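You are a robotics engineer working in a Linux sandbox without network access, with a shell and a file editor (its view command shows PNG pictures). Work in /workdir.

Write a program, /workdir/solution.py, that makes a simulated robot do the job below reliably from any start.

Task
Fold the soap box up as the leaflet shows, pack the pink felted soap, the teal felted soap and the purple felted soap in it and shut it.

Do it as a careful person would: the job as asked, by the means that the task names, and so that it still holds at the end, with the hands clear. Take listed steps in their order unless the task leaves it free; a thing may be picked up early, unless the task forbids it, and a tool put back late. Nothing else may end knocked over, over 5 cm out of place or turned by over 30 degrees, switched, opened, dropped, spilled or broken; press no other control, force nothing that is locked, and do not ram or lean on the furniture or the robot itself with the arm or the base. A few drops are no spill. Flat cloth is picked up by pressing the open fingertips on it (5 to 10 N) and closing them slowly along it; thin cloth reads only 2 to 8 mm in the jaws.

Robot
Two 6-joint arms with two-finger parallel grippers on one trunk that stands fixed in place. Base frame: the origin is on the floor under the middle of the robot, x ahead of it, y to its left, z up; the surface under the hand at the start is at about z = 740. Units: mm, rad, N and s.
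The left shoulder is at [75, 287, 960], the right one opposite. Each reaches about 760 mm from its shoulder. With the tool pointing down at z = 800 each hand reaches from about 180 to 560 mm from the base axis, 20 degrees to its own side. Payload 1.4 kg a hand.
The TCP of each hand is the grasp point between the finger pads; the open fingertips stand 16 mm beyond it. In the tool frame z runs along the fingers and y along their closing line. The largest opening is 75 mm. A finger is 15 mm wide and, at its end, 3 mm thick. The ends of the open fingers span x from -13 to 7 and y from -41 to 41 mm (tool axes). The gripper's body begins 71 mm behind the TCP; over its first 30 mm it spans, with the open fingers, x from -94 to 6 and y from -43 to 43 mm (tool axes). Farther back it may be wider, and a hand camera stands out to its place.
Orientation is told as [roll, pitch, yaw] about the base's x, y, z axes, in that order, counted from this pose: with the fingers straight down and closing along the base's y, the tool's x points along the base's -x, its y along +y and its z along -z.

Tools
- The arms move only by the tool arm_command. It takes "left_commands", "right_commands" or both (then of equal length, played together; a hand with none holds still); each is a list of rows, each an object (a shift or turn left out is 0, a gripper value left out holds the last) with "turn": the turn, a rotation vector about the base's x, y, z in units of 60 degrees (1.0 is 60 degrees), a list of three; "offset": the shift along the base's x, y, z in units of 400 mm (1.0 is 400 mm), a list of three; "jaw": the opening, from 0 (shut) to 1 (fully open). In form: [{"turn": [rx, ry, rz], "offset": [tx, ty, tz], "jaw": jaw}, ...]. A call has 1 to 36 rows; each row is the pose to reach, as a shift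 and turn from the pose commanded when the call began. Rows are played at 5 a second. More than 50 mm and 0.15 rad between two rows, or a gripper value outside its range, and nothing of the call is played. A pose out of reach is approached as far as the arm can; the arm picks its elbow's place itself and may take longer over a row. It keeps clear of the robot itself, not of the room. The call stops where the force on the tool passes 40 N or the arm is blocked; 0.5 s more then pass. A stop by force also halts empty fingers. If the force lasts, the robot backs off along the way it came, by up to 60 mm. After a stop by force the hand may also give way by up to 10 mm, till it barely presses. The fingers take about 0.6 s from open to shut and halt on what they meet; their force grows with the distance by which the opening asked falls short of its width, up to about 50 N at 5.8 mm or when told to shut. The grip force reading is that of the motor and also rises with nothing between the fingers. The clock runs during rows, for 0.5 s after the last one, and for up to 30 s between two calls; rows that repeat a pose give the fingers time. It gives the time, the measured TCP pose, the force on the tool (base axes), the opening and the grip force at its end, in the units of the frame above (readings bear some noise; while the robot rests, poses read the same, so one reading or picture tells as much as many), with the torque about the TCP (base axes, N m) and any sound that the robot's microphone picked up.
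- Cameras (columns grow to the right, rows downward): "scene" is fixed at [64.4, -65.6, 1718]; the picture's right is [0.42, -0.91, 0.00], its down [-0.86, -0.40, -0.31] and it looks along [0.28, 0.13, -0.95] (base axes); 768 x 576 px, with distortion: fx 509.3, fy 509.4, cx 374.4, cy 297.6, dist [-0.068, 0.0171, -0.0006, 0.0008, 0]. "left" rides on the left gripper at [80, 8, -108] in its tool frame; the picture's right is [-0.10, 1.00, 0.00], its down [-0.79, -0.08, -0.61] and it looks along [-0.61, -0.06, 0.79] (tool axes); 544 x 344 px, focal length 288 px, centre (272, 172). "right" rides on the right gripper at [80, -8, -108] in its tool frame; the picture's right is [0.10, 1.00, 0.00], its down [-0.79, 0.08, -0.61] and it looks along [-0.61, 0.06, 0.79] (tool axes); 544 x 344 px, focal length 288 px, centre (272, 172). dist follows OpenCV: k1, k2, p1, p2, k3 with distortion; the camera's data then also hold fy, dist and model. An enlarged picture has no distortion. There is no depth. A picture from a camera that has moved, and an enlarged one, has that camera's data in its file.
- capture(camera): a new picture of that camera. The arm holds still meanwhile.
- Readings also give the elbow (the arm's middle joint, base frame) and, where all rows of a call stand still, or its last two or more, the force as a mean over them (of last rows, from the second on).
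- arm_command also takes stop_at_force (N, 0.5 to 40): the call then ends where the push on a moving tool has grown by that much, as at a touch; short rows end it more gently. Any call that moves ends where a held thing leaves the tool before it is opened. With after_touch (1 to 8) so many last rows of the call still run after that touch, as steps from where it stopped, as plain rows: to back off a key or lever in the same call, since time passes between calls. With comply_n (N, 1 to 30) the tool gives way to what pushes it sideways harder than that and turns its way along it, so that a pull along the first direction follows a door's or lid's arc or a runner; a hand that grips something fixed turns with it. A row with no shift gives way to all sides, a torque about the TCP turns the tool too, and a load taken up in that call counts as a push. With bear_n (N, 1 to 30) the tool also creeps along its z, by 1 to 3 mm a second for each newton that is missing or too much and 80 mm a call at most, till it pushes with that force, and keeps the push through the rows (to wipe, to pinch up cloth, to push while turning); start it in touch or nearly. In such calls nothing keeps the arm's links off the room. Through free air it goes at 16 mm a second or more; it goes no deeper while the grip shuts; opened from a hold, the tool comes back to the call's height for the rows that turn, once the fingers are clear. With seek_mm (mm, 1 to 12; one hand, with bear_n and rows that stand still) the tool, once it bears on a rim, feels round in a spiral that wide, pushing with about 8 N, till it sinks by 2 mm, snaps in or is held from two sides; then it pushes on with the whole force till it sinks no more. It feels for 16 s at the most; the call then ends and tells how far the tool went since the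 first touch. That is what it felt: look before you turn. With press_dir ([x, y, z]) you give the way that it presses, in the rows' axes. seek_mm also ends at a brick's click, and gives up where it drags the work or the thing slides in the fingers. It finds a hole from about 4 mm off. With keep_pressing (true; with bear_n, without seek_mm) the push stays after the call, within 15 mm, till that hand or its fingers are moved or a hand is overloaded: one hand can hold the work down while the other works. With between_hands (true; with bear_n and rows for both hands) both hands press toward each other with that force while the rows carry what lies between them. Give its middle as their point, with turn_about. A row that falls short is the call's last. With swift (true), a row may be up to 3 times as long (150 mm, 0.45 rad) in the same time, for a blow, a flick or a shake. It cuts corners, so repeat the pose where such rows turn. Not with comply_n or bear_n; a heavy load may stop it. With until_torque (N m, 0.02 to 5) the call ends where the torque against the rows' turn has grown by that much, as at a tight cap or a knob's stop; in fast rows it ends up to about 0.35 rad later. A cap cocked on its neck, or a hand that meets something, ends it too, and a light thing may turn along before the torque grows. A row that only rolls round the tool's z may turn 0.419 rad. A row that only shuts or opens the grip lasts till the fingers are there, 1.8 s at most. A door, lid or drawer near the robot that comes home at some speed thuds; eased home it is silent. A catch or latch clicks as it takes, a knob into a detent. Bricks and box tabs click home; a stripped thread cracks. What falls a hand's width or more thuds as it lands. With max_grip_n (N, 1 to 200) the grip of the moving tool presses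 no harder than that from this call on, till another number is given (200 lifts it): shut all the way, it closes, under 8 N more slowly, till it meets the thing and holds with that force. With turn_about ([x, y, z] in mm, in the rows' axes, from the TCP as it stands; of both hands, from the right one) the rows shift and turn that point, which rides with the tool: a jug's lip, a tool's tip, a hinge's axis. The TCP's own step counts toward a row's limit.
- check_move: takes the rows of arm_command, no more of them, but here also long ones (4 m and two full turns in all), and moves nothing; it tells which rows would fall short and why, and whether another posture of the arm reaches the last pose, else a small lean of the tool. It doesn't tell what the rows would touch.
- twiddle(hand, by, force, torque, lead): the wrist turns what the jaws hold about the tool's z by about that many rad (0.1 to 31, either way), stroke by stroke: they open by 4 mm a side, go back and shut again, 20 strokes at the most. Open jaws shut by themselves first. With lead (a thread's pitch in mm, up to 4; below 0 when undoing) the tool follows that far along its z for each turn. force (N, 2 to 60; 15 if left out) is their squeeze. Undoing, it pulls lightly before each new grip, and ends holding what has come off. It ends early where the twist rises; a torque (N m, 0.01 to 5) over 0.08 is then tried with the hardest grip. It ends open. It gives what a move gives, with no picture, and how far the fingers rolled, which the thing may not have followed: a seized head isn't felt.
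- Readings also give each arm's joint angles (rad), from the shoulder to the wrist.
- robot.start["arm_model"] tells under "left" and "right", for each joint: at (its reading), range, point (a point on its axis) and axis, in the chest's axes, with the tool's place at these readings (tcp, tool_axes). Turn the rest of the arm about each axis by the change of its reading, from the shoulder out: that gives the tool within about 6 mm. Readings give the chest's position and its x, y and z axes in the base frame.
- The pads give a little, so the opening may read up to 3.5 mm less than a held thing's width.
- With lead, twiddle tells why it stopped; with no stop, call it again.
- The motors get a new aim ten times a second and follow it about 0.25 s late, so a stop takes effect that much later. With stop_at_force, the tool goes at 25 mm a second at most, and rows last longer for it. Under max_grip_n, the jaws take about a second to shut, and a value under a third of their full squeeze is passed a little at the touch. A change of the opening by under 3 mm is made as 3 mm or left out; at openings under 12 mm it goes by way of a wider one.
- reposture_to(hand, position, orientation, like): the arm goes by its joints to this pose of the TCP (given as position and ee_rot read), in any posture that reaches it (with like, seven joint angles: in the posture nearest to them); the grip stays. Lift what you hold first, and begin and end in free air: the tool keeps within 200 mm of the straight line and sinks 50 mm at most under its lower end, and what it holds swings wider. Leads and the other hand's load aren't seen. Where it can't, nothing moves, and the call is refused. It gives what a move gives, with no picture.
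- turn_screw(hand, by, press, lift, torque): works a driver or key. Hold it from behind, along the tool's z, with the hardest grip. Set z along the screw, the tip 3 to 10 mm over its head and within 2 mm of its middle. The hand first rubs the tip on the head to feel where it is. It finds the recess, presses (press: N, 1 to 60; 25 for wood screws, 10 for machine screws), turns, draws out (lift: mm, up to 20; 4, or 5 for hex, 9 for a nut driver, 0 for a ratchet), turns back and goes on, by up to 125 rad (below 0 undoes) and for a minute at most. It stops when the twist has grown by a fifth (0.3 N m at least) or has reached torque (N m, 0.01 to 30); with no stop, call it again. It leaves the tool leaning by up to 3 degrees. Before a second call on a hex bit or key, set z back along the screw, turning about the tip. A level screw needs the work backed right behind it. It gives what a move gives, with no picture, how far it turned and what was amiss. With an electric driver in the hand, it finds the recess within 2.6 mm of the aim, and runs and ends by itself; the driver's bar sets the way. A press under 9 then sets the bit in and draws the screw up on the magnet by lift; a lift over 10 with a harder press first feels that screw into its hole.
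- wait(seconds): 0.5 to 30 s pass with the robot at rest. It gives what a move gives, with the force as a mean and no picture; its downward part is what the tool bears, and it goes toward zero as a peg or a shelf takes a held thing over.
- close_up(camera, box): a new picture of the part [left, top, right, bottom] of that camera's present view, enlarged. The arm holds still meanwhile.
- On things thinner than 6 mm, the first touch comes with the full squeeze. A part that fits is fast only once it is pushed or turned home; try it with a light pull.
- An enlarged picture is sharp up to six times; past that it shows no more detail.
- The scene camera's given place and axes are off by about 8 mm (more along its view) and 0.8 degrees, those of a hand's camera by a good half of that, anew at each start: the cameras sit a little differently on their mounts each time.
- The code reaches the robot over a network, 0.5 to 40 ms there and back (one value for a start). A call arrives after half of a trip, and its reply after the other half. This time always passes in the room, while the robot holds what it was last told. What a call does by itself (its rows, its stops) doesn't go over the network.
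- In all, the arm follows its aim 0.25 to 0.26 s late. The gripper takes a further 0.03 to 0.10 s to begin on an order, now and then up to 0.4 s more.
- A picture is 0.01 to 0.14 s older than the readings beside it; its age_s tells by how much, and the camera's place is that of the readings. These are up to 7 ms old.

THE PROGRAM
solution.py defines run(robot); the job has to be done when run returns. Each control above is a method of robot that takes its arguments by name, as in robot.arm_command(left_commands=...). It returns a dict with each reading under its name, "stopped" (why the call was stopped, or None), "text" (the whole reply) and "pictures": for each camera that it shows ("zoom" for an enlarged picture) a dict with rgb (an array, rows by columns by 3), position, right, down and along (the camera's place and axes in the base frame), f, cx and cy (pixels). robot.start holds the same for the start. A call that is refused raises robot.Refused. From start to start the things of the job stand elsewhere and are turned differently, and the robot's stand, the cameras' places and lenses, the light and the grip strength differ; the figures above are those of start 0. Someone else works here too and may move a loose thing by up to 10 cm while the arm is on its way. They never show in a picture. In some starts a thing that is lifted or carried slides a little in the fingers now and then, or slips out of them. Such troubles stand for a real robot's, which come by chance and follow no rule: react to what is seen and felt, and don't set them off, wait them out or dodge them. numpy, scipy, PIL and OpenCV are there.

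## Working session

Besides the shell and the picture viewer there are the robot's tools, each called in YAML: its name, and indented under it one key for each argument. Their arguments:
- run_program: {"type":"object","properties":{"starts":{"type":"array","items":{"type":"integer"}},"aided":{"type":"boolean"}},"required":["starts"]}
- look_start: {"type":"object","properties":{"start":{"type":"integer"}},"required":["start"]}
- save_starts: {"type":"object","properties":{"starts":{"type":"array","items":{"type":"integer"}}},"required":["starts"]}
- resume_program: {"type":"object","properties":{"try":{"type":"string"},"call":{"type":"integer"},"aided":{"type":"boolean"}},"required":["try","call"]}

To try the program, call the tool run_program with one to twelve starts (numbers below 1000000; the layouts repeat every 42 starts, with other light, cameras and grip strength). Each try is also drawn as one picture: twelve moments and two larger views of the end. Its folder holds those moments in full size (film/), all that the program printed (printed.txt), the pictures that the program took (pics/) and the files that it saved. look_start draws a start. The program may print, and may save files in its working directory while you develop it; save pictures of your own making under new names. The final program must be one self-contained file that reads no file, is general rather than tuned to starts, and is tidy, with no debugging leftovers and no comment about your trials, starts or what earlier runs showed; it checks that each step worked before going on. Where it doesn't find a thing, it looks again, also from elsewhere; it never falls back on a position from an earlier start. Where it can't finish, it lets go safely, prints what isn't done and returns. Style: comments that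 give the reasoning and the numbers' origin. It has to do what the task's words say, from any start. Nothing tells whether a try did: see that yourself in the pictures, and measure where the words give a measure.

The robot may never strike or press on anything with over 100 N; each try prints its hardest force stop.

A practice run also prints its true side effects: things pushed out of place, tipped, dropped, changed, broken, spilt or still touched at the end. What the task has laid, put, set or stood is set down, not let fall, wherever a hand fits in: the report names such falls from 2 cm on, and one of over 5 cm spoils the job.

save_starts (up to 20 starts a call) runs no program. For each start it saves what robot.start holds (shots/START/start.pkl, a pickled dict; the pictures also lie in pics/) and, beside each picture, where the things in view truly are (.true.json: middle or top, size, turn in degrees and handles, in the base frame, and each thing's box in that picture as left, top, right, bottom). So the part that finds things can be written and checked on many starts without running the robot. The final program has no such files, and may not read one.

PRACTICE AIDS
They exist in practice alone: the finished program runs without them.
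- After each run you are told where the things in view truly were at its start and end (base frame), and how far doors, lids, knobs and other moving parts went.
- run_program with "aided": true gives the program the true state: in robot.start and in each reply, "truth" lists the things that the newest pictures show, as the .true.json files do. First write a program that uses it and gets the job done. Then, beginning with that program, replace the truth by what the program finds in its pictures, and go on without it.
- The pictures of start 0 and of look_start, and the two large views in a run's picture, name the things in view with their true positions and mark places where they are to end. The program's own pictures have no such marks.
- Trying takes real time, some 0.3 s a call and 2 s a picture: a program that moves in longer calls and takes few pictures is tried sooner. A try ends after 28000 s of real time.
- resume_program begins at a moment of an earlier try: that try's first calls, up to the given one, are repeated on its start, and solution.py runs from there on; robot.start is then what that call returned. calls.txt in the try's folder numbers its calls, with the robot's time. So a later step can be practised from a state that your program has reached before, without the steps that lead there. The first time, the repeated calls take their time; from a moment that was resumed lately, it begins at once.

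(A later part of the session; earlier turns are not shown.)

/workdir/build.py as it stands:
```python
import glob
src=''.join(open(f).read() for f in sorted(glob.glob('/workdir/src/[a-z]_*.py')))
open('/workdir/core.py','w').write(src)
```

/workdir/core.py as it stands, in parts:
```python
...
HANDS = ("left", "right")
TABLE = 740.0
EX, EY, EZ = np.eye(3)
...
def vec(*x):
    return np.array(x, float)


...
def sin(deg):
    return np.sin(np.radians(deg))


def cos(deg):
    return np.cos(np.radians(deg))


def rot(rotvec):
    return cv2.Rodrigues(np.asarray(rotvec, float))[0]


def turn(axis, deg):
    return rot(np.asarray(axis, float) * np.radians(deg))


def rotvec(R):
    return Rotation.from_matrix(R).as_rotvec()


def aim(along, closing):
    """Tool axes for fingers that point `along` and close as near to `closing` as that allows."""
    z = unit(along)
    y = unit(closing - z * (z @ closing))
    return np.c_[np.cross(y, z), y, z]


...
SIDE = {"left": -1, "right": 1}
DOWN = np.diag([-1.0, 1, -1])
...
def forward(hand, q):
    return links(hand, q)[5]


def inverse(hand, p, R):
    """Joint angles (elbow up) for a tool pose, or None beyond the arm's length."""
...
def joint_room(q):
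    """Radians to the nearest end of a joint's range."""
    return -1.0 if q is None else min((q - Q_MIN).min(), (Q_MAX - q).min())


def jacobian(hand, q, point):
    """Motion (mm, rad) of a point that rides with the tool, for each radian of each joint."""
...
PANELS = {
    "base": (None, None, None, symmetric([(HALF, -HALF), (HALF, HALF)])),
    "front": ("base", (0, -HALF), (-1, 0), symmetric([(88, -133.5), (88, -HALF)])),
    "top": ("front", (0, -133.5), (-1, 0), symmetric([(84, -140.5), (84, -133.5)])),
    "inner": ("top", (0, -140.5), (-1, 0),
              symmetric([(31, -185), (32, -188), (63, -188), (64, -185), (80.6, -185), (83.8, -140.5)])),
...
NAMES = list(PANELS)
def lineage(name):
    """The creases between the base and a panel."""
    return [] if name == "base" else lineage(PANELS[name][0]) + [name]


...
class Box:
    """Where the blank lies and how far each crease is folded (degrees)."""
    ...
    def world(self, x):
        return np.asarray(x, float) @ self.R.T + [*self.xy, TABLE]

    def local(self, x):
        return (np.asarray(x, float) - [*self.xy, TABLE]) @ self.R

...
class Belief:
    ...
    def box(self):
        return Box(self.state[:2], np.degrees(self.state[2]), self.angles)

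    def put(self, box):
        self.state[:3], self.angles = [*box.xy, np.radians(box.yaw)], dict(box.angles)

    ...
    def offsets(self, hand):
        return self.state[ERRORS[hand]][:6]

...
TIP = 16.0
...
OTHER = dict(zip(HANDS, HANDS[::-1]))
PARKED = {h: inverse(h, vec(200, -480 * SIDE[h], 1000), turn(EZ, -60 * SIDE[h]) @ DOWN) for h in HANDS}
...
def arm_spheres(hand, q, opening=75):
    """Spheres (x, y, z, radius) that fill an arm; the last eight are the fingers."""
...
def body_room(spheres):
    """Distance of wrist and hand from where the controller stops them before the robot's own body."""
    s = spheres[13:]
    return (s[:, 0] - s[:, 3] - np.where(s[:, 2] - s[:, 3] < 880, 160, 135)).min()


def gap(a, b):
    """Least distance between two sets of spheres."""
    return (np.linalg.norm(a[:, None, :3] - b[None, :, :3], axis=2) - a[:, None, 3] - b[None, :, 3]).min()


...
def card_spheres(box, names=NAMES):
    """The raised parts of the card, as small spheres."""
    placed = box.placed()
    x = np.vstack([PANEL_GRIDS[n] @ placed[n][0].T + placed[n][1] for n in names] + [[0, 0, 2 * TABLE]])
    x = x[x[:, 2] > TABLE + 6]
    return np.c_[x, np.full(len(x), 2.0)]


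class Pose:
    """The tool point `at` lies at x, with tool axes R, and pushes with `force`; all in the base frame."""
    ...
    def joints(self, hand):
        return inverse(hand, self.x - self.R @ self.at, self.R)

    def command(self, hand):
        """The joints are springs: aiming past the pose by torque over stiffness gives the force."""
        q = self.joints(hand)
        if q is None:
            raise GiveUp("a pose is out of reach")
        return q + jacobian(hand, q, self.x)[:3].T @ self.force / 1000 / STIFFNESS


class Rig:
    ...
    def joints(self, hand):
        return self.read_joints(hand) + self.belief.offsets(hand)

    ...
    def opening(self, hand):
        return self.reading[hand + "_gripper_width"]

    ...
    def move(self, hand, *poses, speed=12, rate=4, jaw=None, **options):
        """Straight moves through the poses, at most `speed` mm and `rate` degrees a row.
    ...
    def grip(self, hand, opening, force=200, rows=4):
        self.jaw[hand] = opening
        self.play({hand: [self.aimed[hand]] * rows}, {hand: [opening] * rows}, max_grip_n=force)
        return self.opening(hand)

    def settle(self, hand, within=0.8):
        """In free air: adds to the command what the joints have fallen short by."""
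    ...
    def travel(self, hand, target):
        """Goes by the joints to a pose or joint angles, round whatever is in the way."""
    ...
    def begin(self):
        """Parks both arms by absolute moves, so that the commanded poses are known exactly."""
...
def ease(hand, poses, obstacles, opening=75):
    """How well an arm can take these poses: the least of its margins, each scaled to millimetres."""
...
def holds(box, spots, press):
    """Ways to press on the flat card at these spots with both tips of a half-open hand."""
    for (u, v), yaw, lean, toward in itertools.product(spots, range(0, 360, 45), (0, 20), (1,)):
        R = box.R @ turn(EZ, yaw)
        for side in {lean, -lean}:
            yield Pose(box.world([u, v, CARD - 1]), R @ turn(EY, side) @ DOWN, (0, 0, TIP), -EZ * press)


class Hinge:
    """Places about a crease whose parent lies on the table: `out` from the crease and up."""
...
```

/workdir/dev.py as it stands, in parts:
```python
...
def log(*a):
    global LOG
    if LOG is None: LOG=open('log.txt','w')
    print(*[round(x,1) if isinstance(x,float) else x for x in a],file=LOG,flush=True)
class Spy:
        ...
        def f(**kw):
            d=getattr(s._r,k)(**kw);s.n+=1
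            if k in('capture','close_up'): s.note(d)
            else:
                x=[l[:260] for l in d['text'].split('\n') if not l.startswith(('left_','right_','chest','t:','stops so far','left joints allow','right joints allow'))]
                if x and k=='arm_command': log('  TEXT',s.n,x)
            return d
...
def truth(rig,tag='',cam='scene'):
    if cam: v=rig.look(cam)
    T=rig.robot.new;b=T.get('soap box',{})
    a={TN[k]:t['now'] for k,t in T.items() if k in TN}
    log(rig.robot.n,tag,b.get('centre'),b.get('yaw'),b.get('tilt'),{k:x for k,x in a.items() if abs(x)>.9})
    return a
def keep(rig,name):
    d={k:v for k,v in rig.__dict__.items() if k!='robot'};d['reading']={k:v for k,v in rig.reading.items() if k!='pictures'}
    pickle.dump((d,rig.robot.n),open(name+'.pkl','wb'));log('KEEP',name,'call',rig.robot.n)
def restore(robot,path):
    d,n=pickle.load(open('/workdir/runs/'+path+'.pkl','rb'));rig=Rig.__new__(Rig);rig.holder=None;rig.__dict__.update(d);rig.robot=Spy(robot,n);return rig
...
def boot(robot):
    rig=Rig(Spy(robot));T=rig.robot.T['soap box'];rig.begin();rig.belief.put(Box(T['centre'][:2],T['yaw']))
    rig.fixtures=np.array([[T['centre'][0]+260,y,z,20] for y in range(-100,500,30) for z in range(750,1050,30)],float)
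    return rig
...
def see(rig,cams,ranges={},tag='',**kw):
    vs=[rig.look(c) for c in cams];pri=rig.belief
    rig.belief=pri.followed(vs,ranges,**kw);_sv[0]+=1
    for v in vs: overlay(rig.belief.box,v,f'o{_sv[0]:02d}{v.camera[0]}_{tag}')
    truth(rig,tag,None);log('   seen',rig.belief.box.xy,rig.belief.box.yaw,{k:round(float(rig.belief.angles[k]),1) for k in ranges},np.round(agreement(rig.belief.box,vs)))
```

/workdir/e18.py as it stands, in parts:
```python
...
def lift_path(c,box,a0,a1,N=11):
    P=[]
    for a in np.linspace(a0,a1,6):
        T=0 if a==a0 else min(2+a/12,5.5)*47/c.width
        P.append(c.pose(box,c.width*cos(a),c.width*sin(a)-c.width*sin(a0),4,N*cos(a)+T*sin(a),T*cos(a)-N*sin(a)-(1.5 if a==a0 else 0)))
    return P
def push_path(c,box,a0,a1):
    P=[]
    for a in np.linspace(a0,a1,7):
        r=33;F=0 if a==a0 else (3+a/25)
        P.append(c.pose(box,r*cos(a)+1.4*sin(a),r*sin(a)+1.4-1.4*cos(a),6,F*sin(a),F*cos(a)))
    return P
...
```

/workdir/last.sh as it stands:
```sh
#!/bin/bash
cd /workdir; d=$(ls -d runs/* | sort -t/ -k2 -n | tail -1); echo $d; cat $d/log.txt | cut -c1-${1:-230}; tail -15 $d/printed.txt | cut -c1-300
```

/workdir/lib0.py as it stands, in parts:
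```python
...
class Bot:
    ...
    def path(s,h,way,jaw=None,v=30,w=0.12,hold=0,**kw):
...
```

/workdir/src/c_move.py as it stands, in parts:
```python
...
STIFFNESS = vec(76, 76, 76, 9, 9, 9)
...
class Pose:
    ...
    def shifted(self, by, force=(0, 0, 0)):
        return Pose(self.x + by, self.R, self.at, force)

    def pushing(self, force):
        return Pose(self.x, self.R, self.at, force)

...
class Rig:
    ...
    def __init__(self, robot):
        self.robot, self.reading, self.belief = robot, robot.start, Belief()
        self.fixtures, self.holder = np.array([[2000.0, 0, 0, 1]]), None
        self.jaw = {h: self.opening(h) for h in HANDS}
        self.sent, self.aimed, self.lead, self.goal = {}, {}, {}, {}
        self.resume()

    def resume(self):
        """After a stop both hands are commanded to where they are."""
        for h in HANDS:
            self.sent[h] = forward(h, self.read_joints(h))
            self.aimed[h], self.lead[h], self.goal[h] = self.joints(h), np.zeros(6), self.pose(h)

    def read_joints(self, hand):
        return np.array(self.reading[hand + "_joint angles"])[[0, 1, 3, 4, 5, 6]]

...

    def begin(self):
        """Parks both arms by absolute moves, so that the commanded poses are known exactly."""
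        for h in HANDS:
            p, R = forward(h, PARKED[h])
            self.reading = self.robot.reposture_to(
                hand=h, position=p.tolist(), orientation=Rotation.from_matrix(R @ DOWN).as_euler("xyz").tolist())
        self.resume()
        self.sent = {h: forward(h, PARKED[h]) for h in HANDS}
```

```bash
cd /workdir && cat > e17.py <<'E'
import sys,re;sys.path.insert(0,'/workdir')
from dev import *
def run(robot):
    rig=restore(robot,'019_start25/cal');out=[];rig.begin()
    rng=np.random.default_rng(0)
    def rows(h,ps,R):
        p0,R0=rig.sent[h];return [{'offset':((p-p0)/400).tolist(),'turn':(rotvec(R@R0.T)/(np.pi/3)).tolist()} for p in ps]
    for i in range(400):
        if len(out)>=70: break
        if len(out)==35 and rig.opening('left')>70: rig.grip('left',0,rows=4);rig.grip('right',0,rows=4)
        c=vec(rng.uniform(330,450),rng.uniform(50,200),770);a=rng.uniform(10,170);d=vec(cos(a),sin(a),0)
        R={h:rot(vec(*rng.normal(0,.2,2),0))@turn(EZ,-60*SIDE[h]+rng.uniform(-130,130))@DOWN for h in HANDS}
        ps={h:[c-SIDE[h]*d*(160-4*k) for k in range(36)] for h in HANDS}
        Q={h:[inverse(h,p,R[h]) for p in ps[h]] for h in HANDS}
        if min(joint_room(q) for h in HANDS for q in Q[h])<.05: continue
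        if min(body_room(arm_spheres(h,q)) for h in HANDS for q in Q[h])<5: continue
        t=robot.check_move(**{h+'_commands':rows(h,ps[h],R[h]) for h in HANDS})['text']
        m=re.findall(r'\(row (\d+): ([^;]*)',t)
        if not m: log('none');continue
        k,why=min((int(a),b) for a,b in m);k-=1
        if k==0: continue
        S=[arm_spheres(h,Q[h][k],rig.opening(h)) for h in HANDS];D=np.linalg.norm(S[0][:,None,:3]-S[1][None,:,:3],axis=2)-S[0][:,None,3]-S[1][None,:,3]
        out.append((Q,k,why,rig.opening('left')));log(k,why[-9:],round(D.min()),np.array(np.unravel_index(D.argmin(),D.shape)))
    pickle.dump(out,open('probe.pkl','wb'))
E
cp e17.py solution.py
```

```text
(no output)
```

resume_program:
  try: "019_start25"
  call: 16

```text
start 25: the program ran to its end; ended at 44 s after 36 calls; force stops 0; side effects: none; picture: runs/030_start25/film.png
truly, at the start (base frame, mm): soap box middle [388.0, 188.0, 741.0], turned -5.0 degrees; pink felted soap middle [485.0, -131.0, 755.0], turned -97.0 degrees; soap box inside top [388.0, 190.0, 743.0], turned -5.0 degrees; teal felted soap middle [569.0, -140.0, 755.0], turned -97.0 degrees; purple felted soap middle [654.0, -150.0, 755.0], turned -97.0 degrees; soap box left front ear middle [268.0, 87.0, 741.0], turned to -0.0 degrees (shut 90.0, open 0.0); soap box left side middle [278.0, 199.0, 741.0], turned to 0.0 degrees (shut 90.0, open 0.0); soap box front wall middle [377.0, 79.0, 741.0], turned to -0.0 degrees (shut 90.0, open 0.0); soap box wall top middle [375.0, 52.0, 741.0], turned to -0.0 degrees (shut 90.0, open 0.0); soap box inner wall middle [372.0, 26.0, 741.0], turned to 0.0 degrees (shut 90.0, open 0.0); soap box left back ear middle [289.0, 308.0,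 741.0], turned to 0.0 degrees (shut 90.0, open 0.0); soap box right front ear middle [487.0, 66.0, 741.0], turned to -0.0 degrees (shut 90.0, open 0.0); soap box back wall middle [398.0, 298.0, 741.0], turned to -0.0 degrees (shut 90.0, open 0.0); soap box right side middle [497.0, 178.0, 741.0], turned to 0.0 degrees (shut 90.0, open 0.0); soap box right back ear middle [508.0, 287.0, 741.0], turned to 0.0 degrees (shut 90.0, open 0.0); soap box left lid wing middle [309.0, 415.0, 741.0], turned to 0.0 degrees (shut 90.0, open 0.0)
truly, at the end (base frame, mm): soap box middle [388.0, 188.0, 741.0], turned -5.0 degrees; pink felted soap middle [485.0, -131.0, 755.0], turned -97.0 degrees; soap box inside top [388.0, 190.0, 743.0], turned -5.0 degrees; teal felted soap middle [569.0, -140.0, 755.0], turned -97.0 degrees; purple felted soap middle [654.0, -150.0, 755.0], turned -97.0 degrees; soap box left lid wing middle [309.0, 415.0, 741.0], turned to 0.0 degrees (shut 90.0, open 0.0); soap box left back ear middle [289.0, 308.0, 741.0], turned to 0.0 degrees (shut 90.0, open 0.0); soap box lid flap middle [418.0, 503.0, 741.0], turned to 0.0 degrees (shut 90.0, open 0.0); soap box lid middle [408.0, 403.0, 741.0], turned to 0.0 degrees (shut 90.0, open 0.0); soap box back wall middle [398.0, 298.0, 741.0], turned to -0.0 degrees (shut 90.0, open 0.0); soap box left side middle [278.0, 199.0, 741.0], turned to 0.0 degrees (shut 90.0, open 0.0); soap box right lid wing middle [508.0, 396.0, 741.0], turned to 0.0 degrees (shut 90.0, open 0.0); soap box right back ear middle [508.0, 287.0, 741.0], turned to 0.0 degrees (shut 90.0, open 0.0)
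truly, parts that move: soap box left front ear turns from 90 (shut) to 0 (open) degrees: -0 at the start, -0 to -0 on the way, -0 at the end; soap box left side turns from 90 (shut) to 0 (open) degrees: 0 at the start, 0 to 0 on the way, 0 at the end; soap box front wall turns from 90 (shut) to 0 (open) degrees: -0 at the start, -0 to -0 on the way, -0 at the end; soap box wall top turns from 90 (shut) to 0 (open) degrees: -0 at the start, -0 to -0 on the way, -0 at the end; soap box inner wall turns from 90 (shut) to 0 (open) degrees: 0 at the start, 0 to 0 on the way, 0 at the end; soap box left back ear turns from 90 (shut) to 0 (open) degrees: 0 at the start, 0 to 0 on the way, 0 at the end; soap box right front ear turns from 90 (shut) to 0 (open) degrees: -0 at the start, -0 to -0 on the way, -0 at the end; soap box back wall turns from 90 (shut) to 0 (open) degrees: -0 at the start, -0 to -0 on the way, -0 at the end
```

```bash
cd /workdir && ./last.sh 330 | tr '\n' ';' | sed 's/other arm//g'
```

```text
runs/030_start25;none;none;none;none;none;none;29  -27 [28 42];26  -30 [16 16];none;none;none;none;none;none;29  -33 [19 26];none;33  -27 [17 16];29  -21 [17 16];29  -26 [16 16];none;none;none;none;34  -18 [26 18];none;none;none;none;none;none;none;35  -29 [31 32];none;none;
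```

```bash
cd /workdir && cat > t6.py <<'E'
from dev import *
import e18,time
from e18 import lift_path,push_path
def plan(box,name,spots,alongs):
    ob=np.array([[2000,0,0,1.]]);best=(-99,'','',0,0,0,0)
    H={h:[x for x in [(p,)+ease(h,[p],ob,40) for p in holds(box,spots,20)] if x[1]>0] for h in HANDS}
    for h,along,flip in itertools.product(HANDS,alongs,(1,-1)):
        c=Hinge(name,along,flip);L=lift_path(c,box,0,65);Pp=push_path(c,box,40,135)
        e,S=ease(h,[L[0],L[1],L[3],Pp[3],Pp[6]],ob)
        if e<0: continue
        for p,e2,S2 in H[OTHER[h]]:
            off=abs((box.local(p.x)-c.origin)@c.axis)
            if min(e,e2,30)-off/8<best[0]: continue
            sc=min(e,e2,gap(S,S2)-5,30)-off/8
            if sc>best[0]: best=(sc,h[0],flip,e,e2,gap(S,S2),off)
    return best
for x in(400,440,480):
  for y,yaw in((0,0),(80,0),(160,0),(240,0),(80,25),(160,25),(0,-25),(80,-25)):
    b=Box([x,y],yaw);o=f'{x} {y:4d} {yaw:4d}'
    for name,s in(('far',1),('near',-1),('far wing',1),('near wing',-1)):
        v0=0 if len(name)<5 else 215
        r=plan(b,name,[(-s*u,v0+v) for u in(20,65) for v in(-50,0,50)],(v0-40,v0,v0+40));o+=f' | {r[0]:3.0f} {r[1]} {r[3]:3.0f} {r[4]:3.0f} {r[5]:3.0f} {r[6]:3.0f}'
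    print(o,flush=True)
E
time python3 t6.py
```

```text
400    0    0 | -99    0   0   0   0 |   5 r  58  16  21  90 |   6 l  45  39  22  90 | -99    0   0   0   0
400   80    0 |  16 l  27  34  26  40 |   4 r  58  41  20  90 | -99    0   0   0   0 | -99    0   0   0   0
400  160    0 |   9 l  37  37  25  90 |   4 l  31  15  23  90 | -99    0   0   0   0 | -99    0   0   0   0
400  240    0 |   9 l  39  40  25  90 | -99    0   0   0   0 | -99    0   0   0   0 | -99    0   0   0   0
400   80   25 |  10 l  49  41  26  90 |  13 r  58  41  18   0 |  -1 l  17  31  15  90 | -99    0   0   0   0
400  160   25 |  10 l  57  33  26  90 |  11 r  13  41  18  10 | -99    0   0   0   0 | -99    0   0   0   0
400    0  -25 |  10 r  25  41  26  90 |  22 l  28  41  38  50 | -99    0   0   0   0 | -99    0   0   0   0
400   80  -25 | -99    0   0   0   0 |  19 l  58  41  40  90 | -99    0   0   0   0 | -99    0   0   0   0
440    0    0 | -99    0   0   0   0 |   4 r  58  22  20  90 |   6 l  18  60  22  90 | -99    0   0   0   0
440   80    0 | -99    0   0   0   0 |   4 r  58  41  21  90 | -99    0   0   0   0 | -99    0   0   0   0
440  160    0 |  -4 l   7  32  27  90 | -15 l  38  32   1  90 | -99    0   0   0   0 | -99    0   0   0   0
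440  240    0 |  -0 l   7   4   6  10 | -99    0   0   0   0 | -99    0   0   0   0 | -99    0   0   0   0
440   80   25 |   1 l  11  41  11  40 |  18 r  29  41  40  90 |  -5 l  54  60  11  90 | -99    0   0   0   0
440  160   25 |  10 l  26  41  26  90 |  -7 r   3  41   3  40 | -99    0   0   0   0 | -99    0   0   0   0
440    0  -25 | -99    0   0   0   0 |  19 l  58  41  40  90 | -99    0   0   0   0 | -99    0   0   0   0
440   80  -25 | -99    0   0   0   0 |  19 l  58  41  40  90 | -99    0   0   0   0 | -99    0   0   0   0
480    0    0 | -99    0   0   0   0 |   0 l  58  28  17  90 | -99    0   0   0   0 | -99    0   0   0   0
480   80    0 | -99    0   0   0   0 | -58 l  58  47 -42  90 | -99    0   0   0   0 | -99    0   0   0   0
480  160    0 | -99    0   0   0   0 | -99    0   0   0   0 | -99    0   0   0   0 | -99    0   0   0   0
480  240    0 | -99    0   0   0   0 | -99    0   0   0   0 | -99    0   0   0   0 | -99    0   0   0   0
480   80   25 | -99    0   0   0   0 |  19 r  41  41  40  90 | -99    0   0   0   0 | -99    0   0   0   0
480  160   25 | -99    0   0   0   0 | -99    0   0   0   0 | -99    0   0   0   0 | -99    0   0   0   0
480    0  -25 | -99    0   0   0   0 |  19 l  58  41  40  90 | -99    0   0   0   0 | -99    0   0   0   0
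480   80  -25 | -99    0   0   0   0 |  10 l  58  60  26  90 | -99    0   0   0   0 | -99    0   0   0   0
real	0m16.046s
user	0m15.699s
sys	0m0.511s
```

```bash
cd /workdir && cat > src/d_fold.py <<'E'


# ---------------------------------------------------------------- choosing the arms' places

def ease(hand, poses, obstacles, opening=75):
    """How well an arm can take these poses: the least of its margins, each scaled to millimetres."""
    margins, shapes = [], []
    for pose in poses:
        q = pose.joints(hand)
        if joint_room(q) < 0:
            return -1000, None
        loaded = pose.command(hand)
        s = arm_spheres(hand, q, opening)
        # A straight elbow (its reading under 0.4) has neither reach nor stiffness to spare.
        margins += [200 * (min(joint_room(loaded), joint_room(q), q[2] - 0.4) - 0.03),
                    body_room(arm_spheres(hand, loaded, opening)),
                    (s[:-8, 2] - s[:-8, 3]).min() - TABLE, gap(s[:-8], obstacles)]
        shapes.append(s)
    return min(margins), np.vstack(shapes)


class Hinge:
    """Poses astride a crease whose parent lies on the table."""

    def __init__(self, name, along, flip, lean=0):
        _, point, axis, outline = PANELS[name]
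        self.name, self.flip, self.lean = name, flip, lean
        self.axis = vec(*axis, 0)
        self.out = np.cross(EZ, self.axis)
        self.origin = vec(*point, 0) + abs(self.axis) * along
        self.width = ((np.array(outline) - point) @ self.out[:2]).max()

    def pose(self, box, inward, up, roll, opening, press=0, share=0):
        """The inner fingertip is `inward` of the crease and the hand rolled that way.

        `share` is the part of the press that the outer fingertip bears.
        """
        R = box.R @ turn(self.axis, roll) @ turn(self.out, self.lean) @ aim(-EZ, self.out * self.flip)
        tip = vec(-7 * np.sign(round(R[2, 0], 1)), -self.flip * opening / 2, TIP)
        aside = vec(0, self.flip * opening * share, 0)
        return Pose(box.world(self.origin - self.out * inward + EZ * up) + R @ aside, R, tip + aside, -EZ * press)
E
python3 build.py
cat > e19.py <<'E'
import sys,time;sys.path.insert(0,'/workdir')
from dev import *
def tips(rig,h,c):
    w=rig.opening(h);o=[]
    for k in(-1,1):
        x=rig.belief.box.local(rig.pose(h,(0,k*c.flip*w/2,TIP)).x)-c.origin;o+=[-x@c.out,x[2]]
    return np.array(o+[w,rig.reading[h+'_gripper_force']])
F=21
def choose(rig,name,alongs,keys,leans=(0,)):
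    box=rig.belief.box;ob=np.vstack([rig.fixtures,card_spheres(box,[n for n in NAMES if name not in lineage(n)])]);best=(-1e9,)
    for h,al,fl,le in itertools.product(HANDS,alongs,(1,-1),leans):
        c=Hinge(name,al,fl,le)
        for r,bonus in keys[1]:
            e=ease(h,keys[0](c,box,r),ob)[0]
            if e>0:
                sc=min(e,15)+bonus-abs(le)/10-abs(al-alongs[0])/30
                if sc>best[0]: best=(sc,h,c,r,e)
                break
    log('choose',name,best[1],best[2].origin,best[2].flip,best[2].lean,best[3:]);return best[1:4]
def ratchet(rig,name,alongs):
    B=lambda:rig.belief.box
    h,c,r=choose(rig,name,alongs,(lambda c,b,r:[c.pose(b,14,1,-3,68,F,.2),c.pose(b,6,1,r,50,F),c.pose(b,14,60,-3,68)],[(r,r) for r in(40,35,30,25)]))
    rig.travel(OTHER[h],PARKED[OTHER[h]]);rig.travel(h,c.pose(B(),14,60,-3,75));see(rig,[h],tag='hover')
    for k in range(5):
        a0=B().angles[name]
        if a0>29: break
        edge=c.width*cos(a0);d0=6 if a0<3 else 18;dl=d0+(6 if a0<3 else 2);w=min(edge+dl+7,75)
        rig.move(h,c.pose(B(),dl,9,-3,w),speed=8,jaw=w,max_grip_n=200);rig.settle(h)
        rig.move(h,c.pose(B(),dl,1.5,-3,w,0,.2),c.pose(B(),dl,1.5,-3,w,4,.2),c.pose(B(),dl,1.5,-3,w,F,.2),speed=4);log(' pressed',tips(rig,h,c))
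        w=edge+d0-4;rig.grip(h,w,rows=3);log(' clamp',w,tips(rig,h,c))
        w1=w if a0<3 else c.width*cos(a0+r*.3)+6-5
        rig.move(h,c.pose(B(),d0,1.5,3,w+3,F),speed=6)
        rig.move(h,c.pose(B(),6,1.5,r,w1+3,F),rate=2,speed=8,jaw=w1);log(' rolled',w1,tips(rig,h,c));truth(rig,'',h)
        rig.robot.wait(seconds=4)
        rig.move(h,c.pose(B(),6,1.5,r-20,w1+3,F/2),rate=4);rig.move(h,c.pose(B(),6,3,r-20,w1+3),speed=12);rig.move(h,c.pose(B(),8,6,r-22,68),jaw=68)
        rig.move(h,c.pose(B(),14,60,-3,75),jaw=75);see(rig,[h],{name:(0,60)},'after')
def overfold(rig,name,alongs,goal):
    B=lambda:rig.belief.box
    h,c,r=choose(rig,name,alongs,(lambda c,b,r:[c.pose(b,10,5,-5,60),c.pose(b,0,5,r,0),c.pose(b,14,60,-3,68)],[(r,r) for r in range(goal-90,30,-5)]),(0,20,-20,40,-40))
    rig.travel(OTHER[h],PARKED[OTHER[h]]);rig.travel(h,c.pose(B(),14,60,-3,75));see(rig,[h],tag='hover')
    w=c.width*cos(B().angles[name])+18
    rig.move(h,c.pose(B(),10,9,-5,w),speed=8,jaw=w);rig.settle(h)
    rig.move(h,c.pose(B(),6,3,-5,w,3),speed=3)
    rig.move(h,c.pose(B(),2,4,-5,14,3),jaw=14,speed=2,max_grip_n=200);log(' closing',tips(rig,h,c))
    rig.move(h,c.pose(B(),1.5,4,-2,2,3),jaw=0);log(' pinch',tips(rig,h,c));truth(rig,'',h)
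    rig.move(h,c.pose(B(),0,6,r,2,2),rate=4);log(' over',tips(rig,h,c));rig.robot.wait(seconds=9);truth(rig,'',h)
    rig.move(h,c.pose(B(),1.5,9,.6*(90+r)-90,2),rate=5);rig.grip(h,26);rig.move(h,c.pose(B(),13,65,.6*(90+r)-90,26));rig.move(h,c.pose(B(),14,70,-3,75),jaw=75);see(rig,[h],{name:(30,110)},'after')
def run(robot):
    rig=restore(robot,'019_start25/cal')
    for name in('far','near'):
        ratchet(rig,name,(0,-40,40));keep(rig,name+'30');overfold(rig,name,(0,-40,40),135);keep(rig,name)
E
cp e19.py solution.py
```

```text
(no output)
```

resume_program:
  try: "019_start25"
  call: 16
  aided: true

```text
start 25: the program ran to its end; ended at 350 s after 191 calls; force stops 2, the hardest at 41 N; side effects: none; picture: runs/031_start25/film.png
truly, at the start (base frame, mm): soap box middle [388.0, 188.0, 741.0], turned -5.0 degrees; pink felted soap middle [485.0, -131.0, 755.0], turned -97.0 degrees; soap box inside top [388.0, 190.0, 743.0], turned -5.0 degrees; teal felted soap middle [569.0, -140.0, 755.0], turned -97.0 degrees; purple felted soap middle [654.0, -150.0, 755.0], turned -97.0 degrees; soap box left front ear middle [268.0, 87.0, 741.0], turned to -0.0 degrees (shut 90.0, open 0.0); soap box left side middle [278.0, 199.0, 741.0], turned to 0.0 degrees (shut 90.0, open 0.0); soap box front wall middle [377.0, 79.0, 741.0], turned to -0.0 degrees (shut 90.0, open 0.0); soap box wall top middle [375.0, 52.0, 741.0], turned to -0.0 degrees (shut 90.0, open 0.0); soap box inner wall middle [372.0, 26.0, 741.0], turned to 0.0 degrees (shut 90.0, open 0.0); soap box left back ear middle [289.0, 308.0, 741.0], turned to 0.0 degrees (shut 90.0, open 0.0); soap box right front ear middle [487.0, 66.0, 741.0], turned to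 -0.0 degrees (shut 90.0, open 0.0); soap box back wall middle [398.0, 298.0, 741.0], turned to -0.0 degrees (shut 90.0, open 0.0); soap box right side middle [497.0, 178.0, 741.0], turned to 0.0 degrees (shut 90.0, open 0.0); soap box right back ear middle [508.0, 287.0, 741.0], turned to 0.0 degrees (shut 90.0, open 0.0); soap box left lid wing middle [309.0, 415.0, 741.0], turned to 0.0 degrees (shut 90.0, open 0.0)
truly, at the end (base frame, mm): soap box middle [417.0, 190.0, 742.0], turned -3.0 degrees; pink felted soap middle [485.0, -131.0, 755.0], turned -97.0 degrees; soap box inside top [417.0, 192.0, 743.0], turned -3.0 degrees; teal felted soap middle [569.0, -140.0, 755.0], turned -97.0 degrees; purple felted soap middle [654.0, -150.0, 755.0], turned -97.0 degrees; soap box left side middle [307.0, 197.0, 741.0], turned to -0.0 degrees (shut 90.0, open 0.0); soap box left front ear middle [300.0, 84.0, 742.0], turned to 0.8 degrees (shut 90.0, open 0.0); soap box left back ear middle [313.0, 306.0, 742.0], turned to 0.2 degrees (shut 90.0, open 0.0); soap box front wall middle [410.0, 80.0, 742.0], turned to 0.0 degrees (shut 90.0, open 0.0); soap box wall top middle [409.0, 53.0, 742.0], turned to -0.0 degrees (shut 90.0, open 0.0); soap box inner wall middle [407.0, 27.0, 742.0], turned to -0.0 degrees (shut 90.0, open 0.0); soap box back wall middle [423.0, 300.0, 741.0], turned to -0.0 degrees (shut 90.0, open 0.0); soap box right side middle [508.0, 185.0, 765.0], turned to 76.8 degrees (shut 90.0, open 0.0); soap box right front ear middle [502.0, 73.0, 764.0], turned to 0.1 degrees (shut 90.0, open 0.0); soap box left lid wing middle [329.0, 414.0, 742.0], turned to 0.1 degrees (shut 90.0, open 0.0); soap box right back ear middle [515.0, 294.0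, 764.0], turned to 0.1 degrees (shut 90.0, open 0.0)
truly, parts that move: soap box left front ear turns from 90 (shut) to 0 (open) degrees: -0 at the start, -0 to 0.8 on the way, 0.8 at the end; soap box left side turns from 90 (shut) to 0 (open) degrees: 0 at the start, 0 to 0.8 on the way, -0 at the end; soap box front wall turns from 90 (shut) to 0 (open) degrees: -0 at the start, -0 to 0.2 on the way, 0 at the end; soap box wall top turns from 90 (shut) to 0 (open) degrees: -0 at the start, -0 to -0 on the way, -0 at the end; soap box inner wall turns from 90 (shut) to 0 (open) degrees: 0 at the start, 0 to 0 on the way, -0 at the end; soap box left back ear turns from 90 (shut) to 0 (open) degrees: 0 at the start, 0 to 0.2 on the way, 0.2 at the end; soap box right front ear turns from 90 (shut) to 0 (open) degrees: -0 at the start, -0 to 0.1 on the way, 0.1 at the end; soap box back wall turns from 90 (shut) to 0 (open) degrees: -0 at the start, -0 to 0.2 on the way, -0 at the end
```

```bash
cd /workdir && ./last.sh
```

```text
runs/031_start25
choose far left [ 86.5 -40.    0. ] 1 0 (40, np.float64(15.460913919536665))
19 hover [388.0, 188.0, 741.0] -5.0 0 {}
   seen [392.4 188. ] -5.1 {} [146. 239.]
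 pressed [ 11.4  -0.5 -55.1  -3.5  66.6   0. ]
 clamp 48.9 [  3.8   0.  -46.4  -2.5  50.2   9.6]
 rolled 48.9 [ 10.5  -0.9 -26.7  28.5  47.4   0.1]
29  [389.0, 188.0, 741.0] -5.0 0 {'far': 7.4}
35 after [389.0, 188.0, 742.0] -5.0 0 {'far': 7.4}
   seen [394.1 188.8] -4.9 {'far': 7.5} [146. 238.]
 pressed [ 19.1   0.2 -53.8  -3.3  73.    0. ]
 clamp 60.5 [ 13.6  -0.3 -47.5  -3.1  61.2   6.2]
  TEXT 44 ['stopped in row 12 (left hand): the held thing left the tool; the commanded pose is now the measured one']
 rolled 45.2 [  1.4   5.9 -32.3  35.7  45.    0.2]
45  [387.0, 189.0, 742.0] -6.0 0 {'far': 21.3}
51 after [386.0, 189.0, 742.0] -6.0 0 {'far': 19.1}
   seen [389.8 189.6] -5.6 {'far': 18.0} [148. 245.]
 pressed [ 28.3   3.4 -44.9  -3.2  73.5   0. ]
 clamp 58.6 [ 13.9  -0.6 -44.   -4.2  58.    0. ]
  TEXT 60 ['stopped in row 5 (left hand): the force on the tool passed its limit at 40 N (the readings are from after the stop); the commanded pose is now the measured one']
 rolled 41.6 [  9.6   4.2 -42.7  13.8  53.2   0.1]
61  [383.0, 189.0, 742.0] -7.0 0 {'far': 22.1}
67 after [382.0, 189.0, 742.0] -7.0 0 {'far': 22.3}
   seen [386.5 189.9] -6.4 {'far': 21.6} [135. 240.]
 pressed [ 20.9  -0.2 -49.5  -4.   70.5   0. ]
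 clamp 57.6 [ 12.4  -0.5 -45.5  -3.4  58.    3.5]
 rolled 40.1 [  8.1  -1.6 -23.7  23.9  40.8   5.5]
77  [382.0, 189.0, 741.0] -7.0 0 {'far': 65.0}
83 after [380.0, 190.0, 742.0] -7.0 0 {'far': 35.3}
   seen [385.6 189.6] -7.3 {'far': 35.1} [136. 244.]
KEEP far30 call 83
choose far left [86.5  0.   0. ] 1 0 (45, np.float64(7.566756826189817))
86 hover [380.0, 190.0, 742.0] -7.0 0 {'far': 35.3}
   seen [385.3 189.2] -7.2 {} [144. 277.]
 closing [ -2.8   5.2 -16.6   4.3  13.8   4. ]
 pinch [-2.7  4.8 -4.8  4.7  2.1 57.1]
95  [386.0, 190.0, 741.0] -8.0 0 {'far': 88.6}
 over [ 3.   6.   1.2  7.8  2.5 56.8]
98  [382.0, 191.0, 742.0] -8.0 0 {'far': 130.9}
103 after [378.0, 192.0, 742.0] -8.0 0 {'far': 77.2}
   seen [385.3 193.8] -8.1 {'far': 81.3} [212. 361.]
KEEP far call 103
choose near left [-86.5  40.    0. ] 1 0 (40, np.float64(14.629238081184923))
107 hover [378.0, 192.0, 742.0] -8.0 0 {'far': 77.2}
   seen [382.2 194. ] -7.6 {} [186. 342.]
 pressed [  8.4  -0.4 -56.5  -4.4  65.    0. ]
 clamp 48.9 [ -6.8  -2.9 -55.5  -4.5  48.8   0.1]
 rolled 48.9 [  1.8   0.4 -35.1  30.3  47.5   0. ]
117  [378.0, 192.0, 741.0] -8.0 0 {'far': 77.2}
123 after [379.0, 192.0, 742.0] -8.0 0 {'far': 77.2}
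   seen [383.1 192.9] -7.6 {'near': 2.2} [188. 340.]
 pressed [  8.5  -0.5 -57.5  -4.4  66.1   0. ]
 clamp 48.9 [ -7.2  -2.8 -56.   -4.4  48.9   0. ]
 rolled 48.9 [  1.6   0.1 -35.7  30.1  47.9   0. ]
133  [379.0, 191.0, 741.0] -8.0 0 {'far': 77.2}
139 after [379.0, 191.0, 742.0] -8.0 0 {'far': 77.2}
   seen [383.4 191.6] -7.7 {'near': 2.4} [189. 341.]
 pressed [  9.1  -0.2 -56.3  -4.2  65.5   0.1]
 clamp 48.9 [ -8.   -2.9 -56.1  -4.5  48.1   0.1]
 rolled 48.9 [  1.4   0.3 -35.2  29.9  47.1   0. ]
149  [379.0, 191.0, 741.0] -8.0 0 {'far': 77.2}
155 after [380.0, 190.0, 742.0] -8.0 0 {'far': 77.1}
   seen [384.6 191.4] -7.7 {'near': 1.9} [190. 342.]
 pressed [  8.6  -0.3 -55.6  -4.4  64.3   0.1]
 clamp 48.9 [ -7.2  -2.5 -55.2  -4.4  48.    0.1]
 rolled 48.9 [  2.3   0.6 -34.4  29.8  46.9   0.1]
165  [381.0, 190.0, 741.0] -8.0 0 {'far': 77.1}
171 after [381.0, 189.0, 742.0] -8.0 0 {'far': 77.1}
   seen [385.7 190.7] -7.6 {'near': 2.2} [190. 341.]
 pressed [  8.1  -0.4 -56.   -4.3  64.3   0. ]
 clamp 48.9 [ -7.2  -2.7 -55.2  -4.4  48.    0.1]
 rolled 48.9 [  2.4   0.3 -34.3  29.4  46.9   0. ]
181  [382.0, 189.0, 741.0] -8.0 0 {'far': 77.1}
187 after [382.0, 188.0, 742.0] -8.0 0 {'far': 77.1}
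   seen [386.9 190. ] -7.6 {'near': 1.6} [190. 341.]
KEEP near30 call 187
choose near left [-86.5 -40.    0. ] -1 20 (40, np.float64(10.90464826548574))
190 hover [382.0, 188.0, 742.0] -8.0 0 {'far': 77.1}
   seen [385.9 186.9] -8.4 {} [121. 214.]
  TEXT 197 ['stopped in row 4 (left hand): the force on the tool passed its limit at 41 N (the readings are from after the stop); the commanded pose is now the measured one']
 closing [ -6.9   4.8 -60.5   2.   53.7   0. ]
 pinch [-13.4   4.5 -13.4   4.5   0.   42.2]
199  [406.0, 189.0, 742.0] -5.0 0 {'far': 76.8}
 over [ 3.   6.3  3.   6.3  0.  42.4]
202  [417.0, 190.0, 742.0] -3.0 0 {'far': 76.8}
207 after [417.0, 190.0, 742.0] -3.0 0 {'far': 76.8}
   seen [372.7 189.3] -1.0 {'near': 87.0} [ 32. 241.]
KEEP near call 207
```

```bash
cd /workdir && python3 - <<'E'
s=open('src/c_move.py').read()
a=s.index('    def resume(self)');b=s.index('    def read_joints')
s=s[:a]+'''    def resume(self, joints=None):
        """Rows count from the last command, which a stop replaces: an absolute move makes it known again."""
        for h in HANDS:
            q = self.read_joints(h) if joints is None else joints[h]
            p, R = self.sent[h] = forward(h, q)
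            self.reading = self.robot.reposture_to(
                hand=h, position=p.tolist(), orientation=Rotation.from_matrix(R @ DOWN).as_euler("xyz").tolist(),
                like=np.insert(q, 2, 0).tolist())
            self.aimed[h], self.lead[h] = q + self.belief.offsets(h), np.zeros(6)
            self.goal[h] = Pose(*forward(h, self.aimed[h]), at=(0, 0, 0))
        self.holder = None

'''+s[b:]
s=s[:s.index('\n    def begin(self)')]
s=s.replace("""        self.sent, self.aimed, self.lead, self.goal = {}, {}, {}, {}
        self.resume()""","""        self.sent, self.aimed, self.lead, self.goal = {}, {}, {}, {}
        self.resume(PARKED)""")
open('src/c_move.py','w').write(s)
s=open('dev.py').read()
s=s.replace("T=rig.robot.T['soap box'];rig.begin();","T=rig.robot.T['soap box'];")
open('dev.py','w').write(s)
E
python3 build.py
cat > e20.py <<'E'
import sys,time;sys.path.insert(0,'/workdir')
from dev import *
def slide(rig,h,x,R,d,F=12,at=(0,0,TIP),tag=''):
    P=Pose(x,R,at);rig.travel(h,P.shifted(EZ*25));rig.move(h,P.shifted(EZ*5));rig.settle(h);rig.move(h,P.pushing([0,0,-3]),P.pushing([0,0,-F]),speed=5)
    p0=rig.pose(h,at).x;truth(rig,tag,h)
    for L in(6,12,18):
        ok=rig.move(h,P.pushing(d*L-EZ*F),speed=4);q=rig.joints(h);p=rig.pose(h,at)
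        tau=(rig.aimed[h]-q)*STIFFNESS;f=np.linalg.lstsq(jacobian(h,q,p.x)[:3].T/1000/STIFFNESS[:,None],tau/STIFFNESS,rcond=None)[0]
        log('  L',L,p.x-p0,'F',f,rig.reading[h+'_contact_force'])
        if not ok: break
    truth(rig,'',h);p=rig.pose(h,at);rig.move(h,Pose(p.x,R,at),Pose(p.x+EZ*30,R,at));see(rig,[h],mm=45,deg=8)
def run(robot):
    rig=restore(robot,'019_start25/cal');h='left';B=lambda:rig.belief.box
    R=turn(EZ,-90)@DOWN
    slide(rig,h,B().world([0,0,2]),R,EX,tag='card +x')
    slide(rig,h,B().world([0,0,2]),R,-EY,tag='card -y')
    slide(rig,h,B().world([0,0,2]),turn(EX,-25)@R,EY,at=(0,0,TIP),tag='card lean +y')
    rig.grip(h,0,rows=5)
    slide(rig,h,B().world([0,0,2]),turn(EY,-30)@R,-EX,tag='closed tilt -x')
    slide(rig,h,vec(420,-10,739.5),DOWN,-EY,tag='table')
    a=rig.read_joints(h);rig.resume();log(np.degrees(rig.read_joints(h)-a),rig.reading['text'][:300])
E
cp e20.py solution.py
```

```text
(no output)
```

resume_program:
  try: "019_start25"
  call: 16
  aided: true

```text
start 25: the program crashed; ended at 62 s after 14 calls; force stops 0; side effects: none; picture: runs/032_start25/film.png
truly, at the start (base frame, mm): soap box middle [388.0, 188.0, 741.0], turned -5.0 degrees; pink felted soap middle [485.0, -131.0, 755.0], turned -97.0 degrees; soap box inside top [388.0, 190.0, 743.0], turned -5.0 degrees; teal felted soap middle [569.0, -140.0, 755.0], turned -97.0 degrees; purple felted soap middle [654.0, -150.0, 755.0], turned -97.0 degrees; soap box left front ear middle [268.0, 87.0, 741.0], turned to -0.0 degrees (shut 90.0, open 0.0); soap box left side middle [278.0, 199.0, 741.0], turned to 0.0 degrees (shut 90.0, open 0.0); soap box front wall middle [377.0, 79.0, 741.0], turned to -0.0 degrees (shut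 90.0, open 0.0); soap box wall top middle [375.0, 52.0, 741.0], turned to -0.0 degrees (shut 90.0, open 0.0); soap box inner wall middle [372.0, 26.0, 741.0], turned to 0.0 degrees (shut 90.0, open 0.0); soap box left back ear middle [289.0, 308.0, 741.0], turned to 0.0 degrees (shut 90.0, open 0.0); soap box right front ear middle [487.0, 66.0, 741.0], turned to -0.0 degrees (shut 90.0, open 0.0); soap box back wall middle [398.0, 298.0, 741.0], turned to -0.0 degrees (shut 90.0, open 0.0); soap box right side middle [497.0, 178.0, 741.0], turned to 0.0 degrees (shut 90.0, open 0.0); soap box right back ear middle [508.0, 287.0, 741.0], turned to 0.0 degrees (shut 90.0, open 0.0); soap box left lid wing middle [309.0, 415.0, 741.0], turned to 0.0 degrees (shut 90.0, open 0.0)
truly, at the end (base frame, mm): soap box middle [444.0, 179.0, 742.0], turned -1.0 degrees; pink felted soap middle [485.0, -131.0, 755.0], turned -97.0 degrees; soap box inside top [444.0, 181.0, 743.0], turned -1.0 degrees; teal felted soap middle [569.0, -140.0, 755.0], turned -97.0 degrees; purple felted soap middle [654.0, -150.0, 755.0], turned -97.0 degrees; soap box right side middle [554.0, 177.0, 742.0], turned to 0.0 degrees (shut 90.0, open 0.0); soap box right front ear middle [551.0, 64.0, 742.0], turned to 0.0 degrees (shut 90.0, open 0.0); soap box front wall middle [441.0, 69.0, 742.0], turned to 0.0 degrees (shut 90.0, open 0.0); soap box right back ear middle [556.0, 286.0, 742.0], turned to 0.0 degrees (shut 90.0, open 0.0); soap box wall top middle [440.0, 42.0, 742.0], turned to -0.0 degrees (shut 90.0, open 0.0); soap box back wall middle [446.0, 290.0, 741.0], turned to -0.0 degrees (shut 90.0, open 0.0); soap box inner wall middle [439.0, 16.0, 742.0], turned to -0.0 degrees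 (shut 90.0, open 0.0); leaflet middle [693.0, 311.0, 888.0], turned -84.0 degrees; soap box left side middle [333.0, 182.0, 742.0], turned to 0.0 degrees (shut 90.0, open 0.0); soap box left front ear middle [331.0, 70.0, 742.0], turned to 0.0 degrees (shut 90.0, open 0.0); soap box right lid wing middle [549.0, 395.0, 742.0], turned to 0.0 degrees (shut 90.0, open 0.0)
truly, parts that move: soap box left front ear turns from 90 (shut) to 0 (open) degrees: -0 at the start, -0 to -0 on the way, 0 at the end; soap box left side turns from 90 (shut) to 0 (open) degrees: 0 at the start, 0 to 0 on the way, 0 at the end; soap box front wall turns from 90 (shut) to 0 (open) degrees: -0 at the start, -0 to -0 on the way, 0 at the end; soap box wall top turns from 90 (shut) to 0 (open) degrees: -0 at the start, -0 to -0 on the way, -0 at the end; soap box inner wall turns from 90 (shut) to 0 (open) degrees: 0 at the start, 0 to 0 on the way, -0 at the end; soap box left back ear turns from 90 (shut) to 0 (open) degrees: 0 at the start, 0 to 0 on the way, 0 at the end; soap box right front ear turns from 90 (shut) to 0 (open) degrees: -0 at the start, -0 to -0 on the way, 0 at the end; soap box back wall turns from 90 (shut) to 0 (open) degrees: -0 at the start, -0 to -0 on the way, -0 at the end
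Traceback (most recent call last):
  File "solution.py", line 16, in run
    slide(rig,h,B().world([0,0,2]),R,-EY,tag='card -y')
    ~~~~~^^^^^^^^^^^^^^^^^^^^^^^^^^^^^^^^^^^^^^^^^^^^^^
  File "solution.py", line 4, in slide
    P=Pose(x,R,at);rig.travel(h,P.shifted(EZ*25));rig.move(h,P.shifted(EZ*5));rig.settle(h);rig.move(h,P.pushing([0,0,-3]),P.pushing([0,0,-F]),speed=5)
                   ~~~~~~~~~~^^^^^^^^^^^^^^^^^^^^
  File "/workdir/core.py", line 773, in travel
    raise GiveUp("no free way for the " + hand + " arm")
core.GiveUp: no free way for the left arm
```

```bash
cd /workdir && ./last.sh
```

```text
runs/032_start25
24 card +x [388.0, 188.0, 741.0] -5.0 0 {}
  L 6 [ 9.8 -0.8  0.7] F [  5.7   0.1 -11.6] [-3.1, -0.7, 9.6]
  L 12 [102.8 -25.7  20.3] F [ 1.3  0.4 -3.1] [-1.6, 0.0, 1.3]
  L 18 [152.1 -32.5  48.4] F [ 0.2  0.2 -0.5] [1.5, -1.8, -1.9]
28  [444.0, 179.0, 742.0] -1.0 0 {}
30  [444.0, 179.0, 742.0] -1.0 0 {}
   seen [396.8 229.1] 1.1 {} [ 28. 204.]
Traceback (most recent call last):
  File "solution.py", line 16, in run
    slide(rig,h,B().world([0,0,2]),R,-EY,tag='card -y')
    ~~~~~^^^^^^^^^^^^^^^^^^^^^^^^^^^^^^^^^^^^^^^^^^^^^^
  File "solution.py", line 4, in slide
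    P=Pose(x,R,at);rig.travel(h,P.shifted(EZ*25));rig.move(h,P.shifted(EZ*5));rig.settle(h);rig.move(h,P.pushing([0,0,-3]),P.pushing([0,0,-F]),speed=5)
                   ~~~~~~~~~~^^^^^^^^^^^^^^^^^^^^
  File "/workdir/core.py", line 773, in travel
    raise GiveUp("no free way for the " + hand + " arm")
core.GiveUp: no free way for the left arm
```

```bash
cd /workdir && cat > e20.py <<'E'
import sys,time;sys.path.insert(0,'/workdir')
from dev import *
def slide(rig,h,x,R,d,F=12,at=(0,0,TIP),tag=''):
    P=Pose(x,R,at);rig.travel(h,P.shifted(EZ*25));rig.move(h,P.shifted(EZ*5));rig.settle(h);rig.move(h,P.pushing([0,0,-3]),P.pushing([0,0,-F]),speed=5)
    p0=rig.pose(h,at).x;truth(rig,tag,h)
    for L in(15,30,45):
        ok=rig.move(h,P.shifted(d*L,d*F*.4-EZ*F),speed=3);q=rig.joints(h);p=rig.pose(h,at)
        tau=(rig.aimed[h]-q)*STIFFNESS;f=np.linalg.lstsq(jacobian(h,q,p.x)[:3].T/1000/STIFFNESS[:,None],tau/STIFFNESS,rcond=None)[0]
        log('  L',L,p.x-p0,'F',f,round(np.hypot(*f[:2])/-f[2],2),rig.reading[h+'_contact_force'])
        if not ok: break
    truth(rig,'',h);p=rig.pose(h,at);rig.move(h,Pose(p.x,R,at),Pose(p.x+EZ*30,R,at));truth(rig,'',h);T=rig.robot.T['soap box'];rig.belief.put(Box(T['centre'][:2],T['yaw']))
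def run(robot):
    rig=restore(robot,'019_start25/cal');h='left';B=lambda:rig.belief.box
    R=turn(EZ,-90)@DOWN
    slide(rig,h,B().world([0,0,2]),R,EX,tag='card +x')
    slide(rig,h,B().world([0,0,2]),R,-EX,tag='card -x')
    slide(rig,h,B().world([0,0,2]),R,EY,tag='card +y')
    slide(rig,h,B().world([0,0,2]),turn(EX,-25)@R,-EY,at=(0,0,TIP),tag='card lean -y')
    rig.grip(h,0,rows=5)
    slide(rig,h,B().world([0,0,2]),turn(EY,-30)@R,-EX,tag='closed tilt -x')
    slide(rig,h,vec(420,-50,739.5),DOWN,-EY,tag='table')
    a=rig.read_joints(h);rig.resume();log(np.degrees(rig.read_joints(h)-a),rig.reading['text'][:300])
E
cp e20.py solution.py
```

```text
(no output)
```

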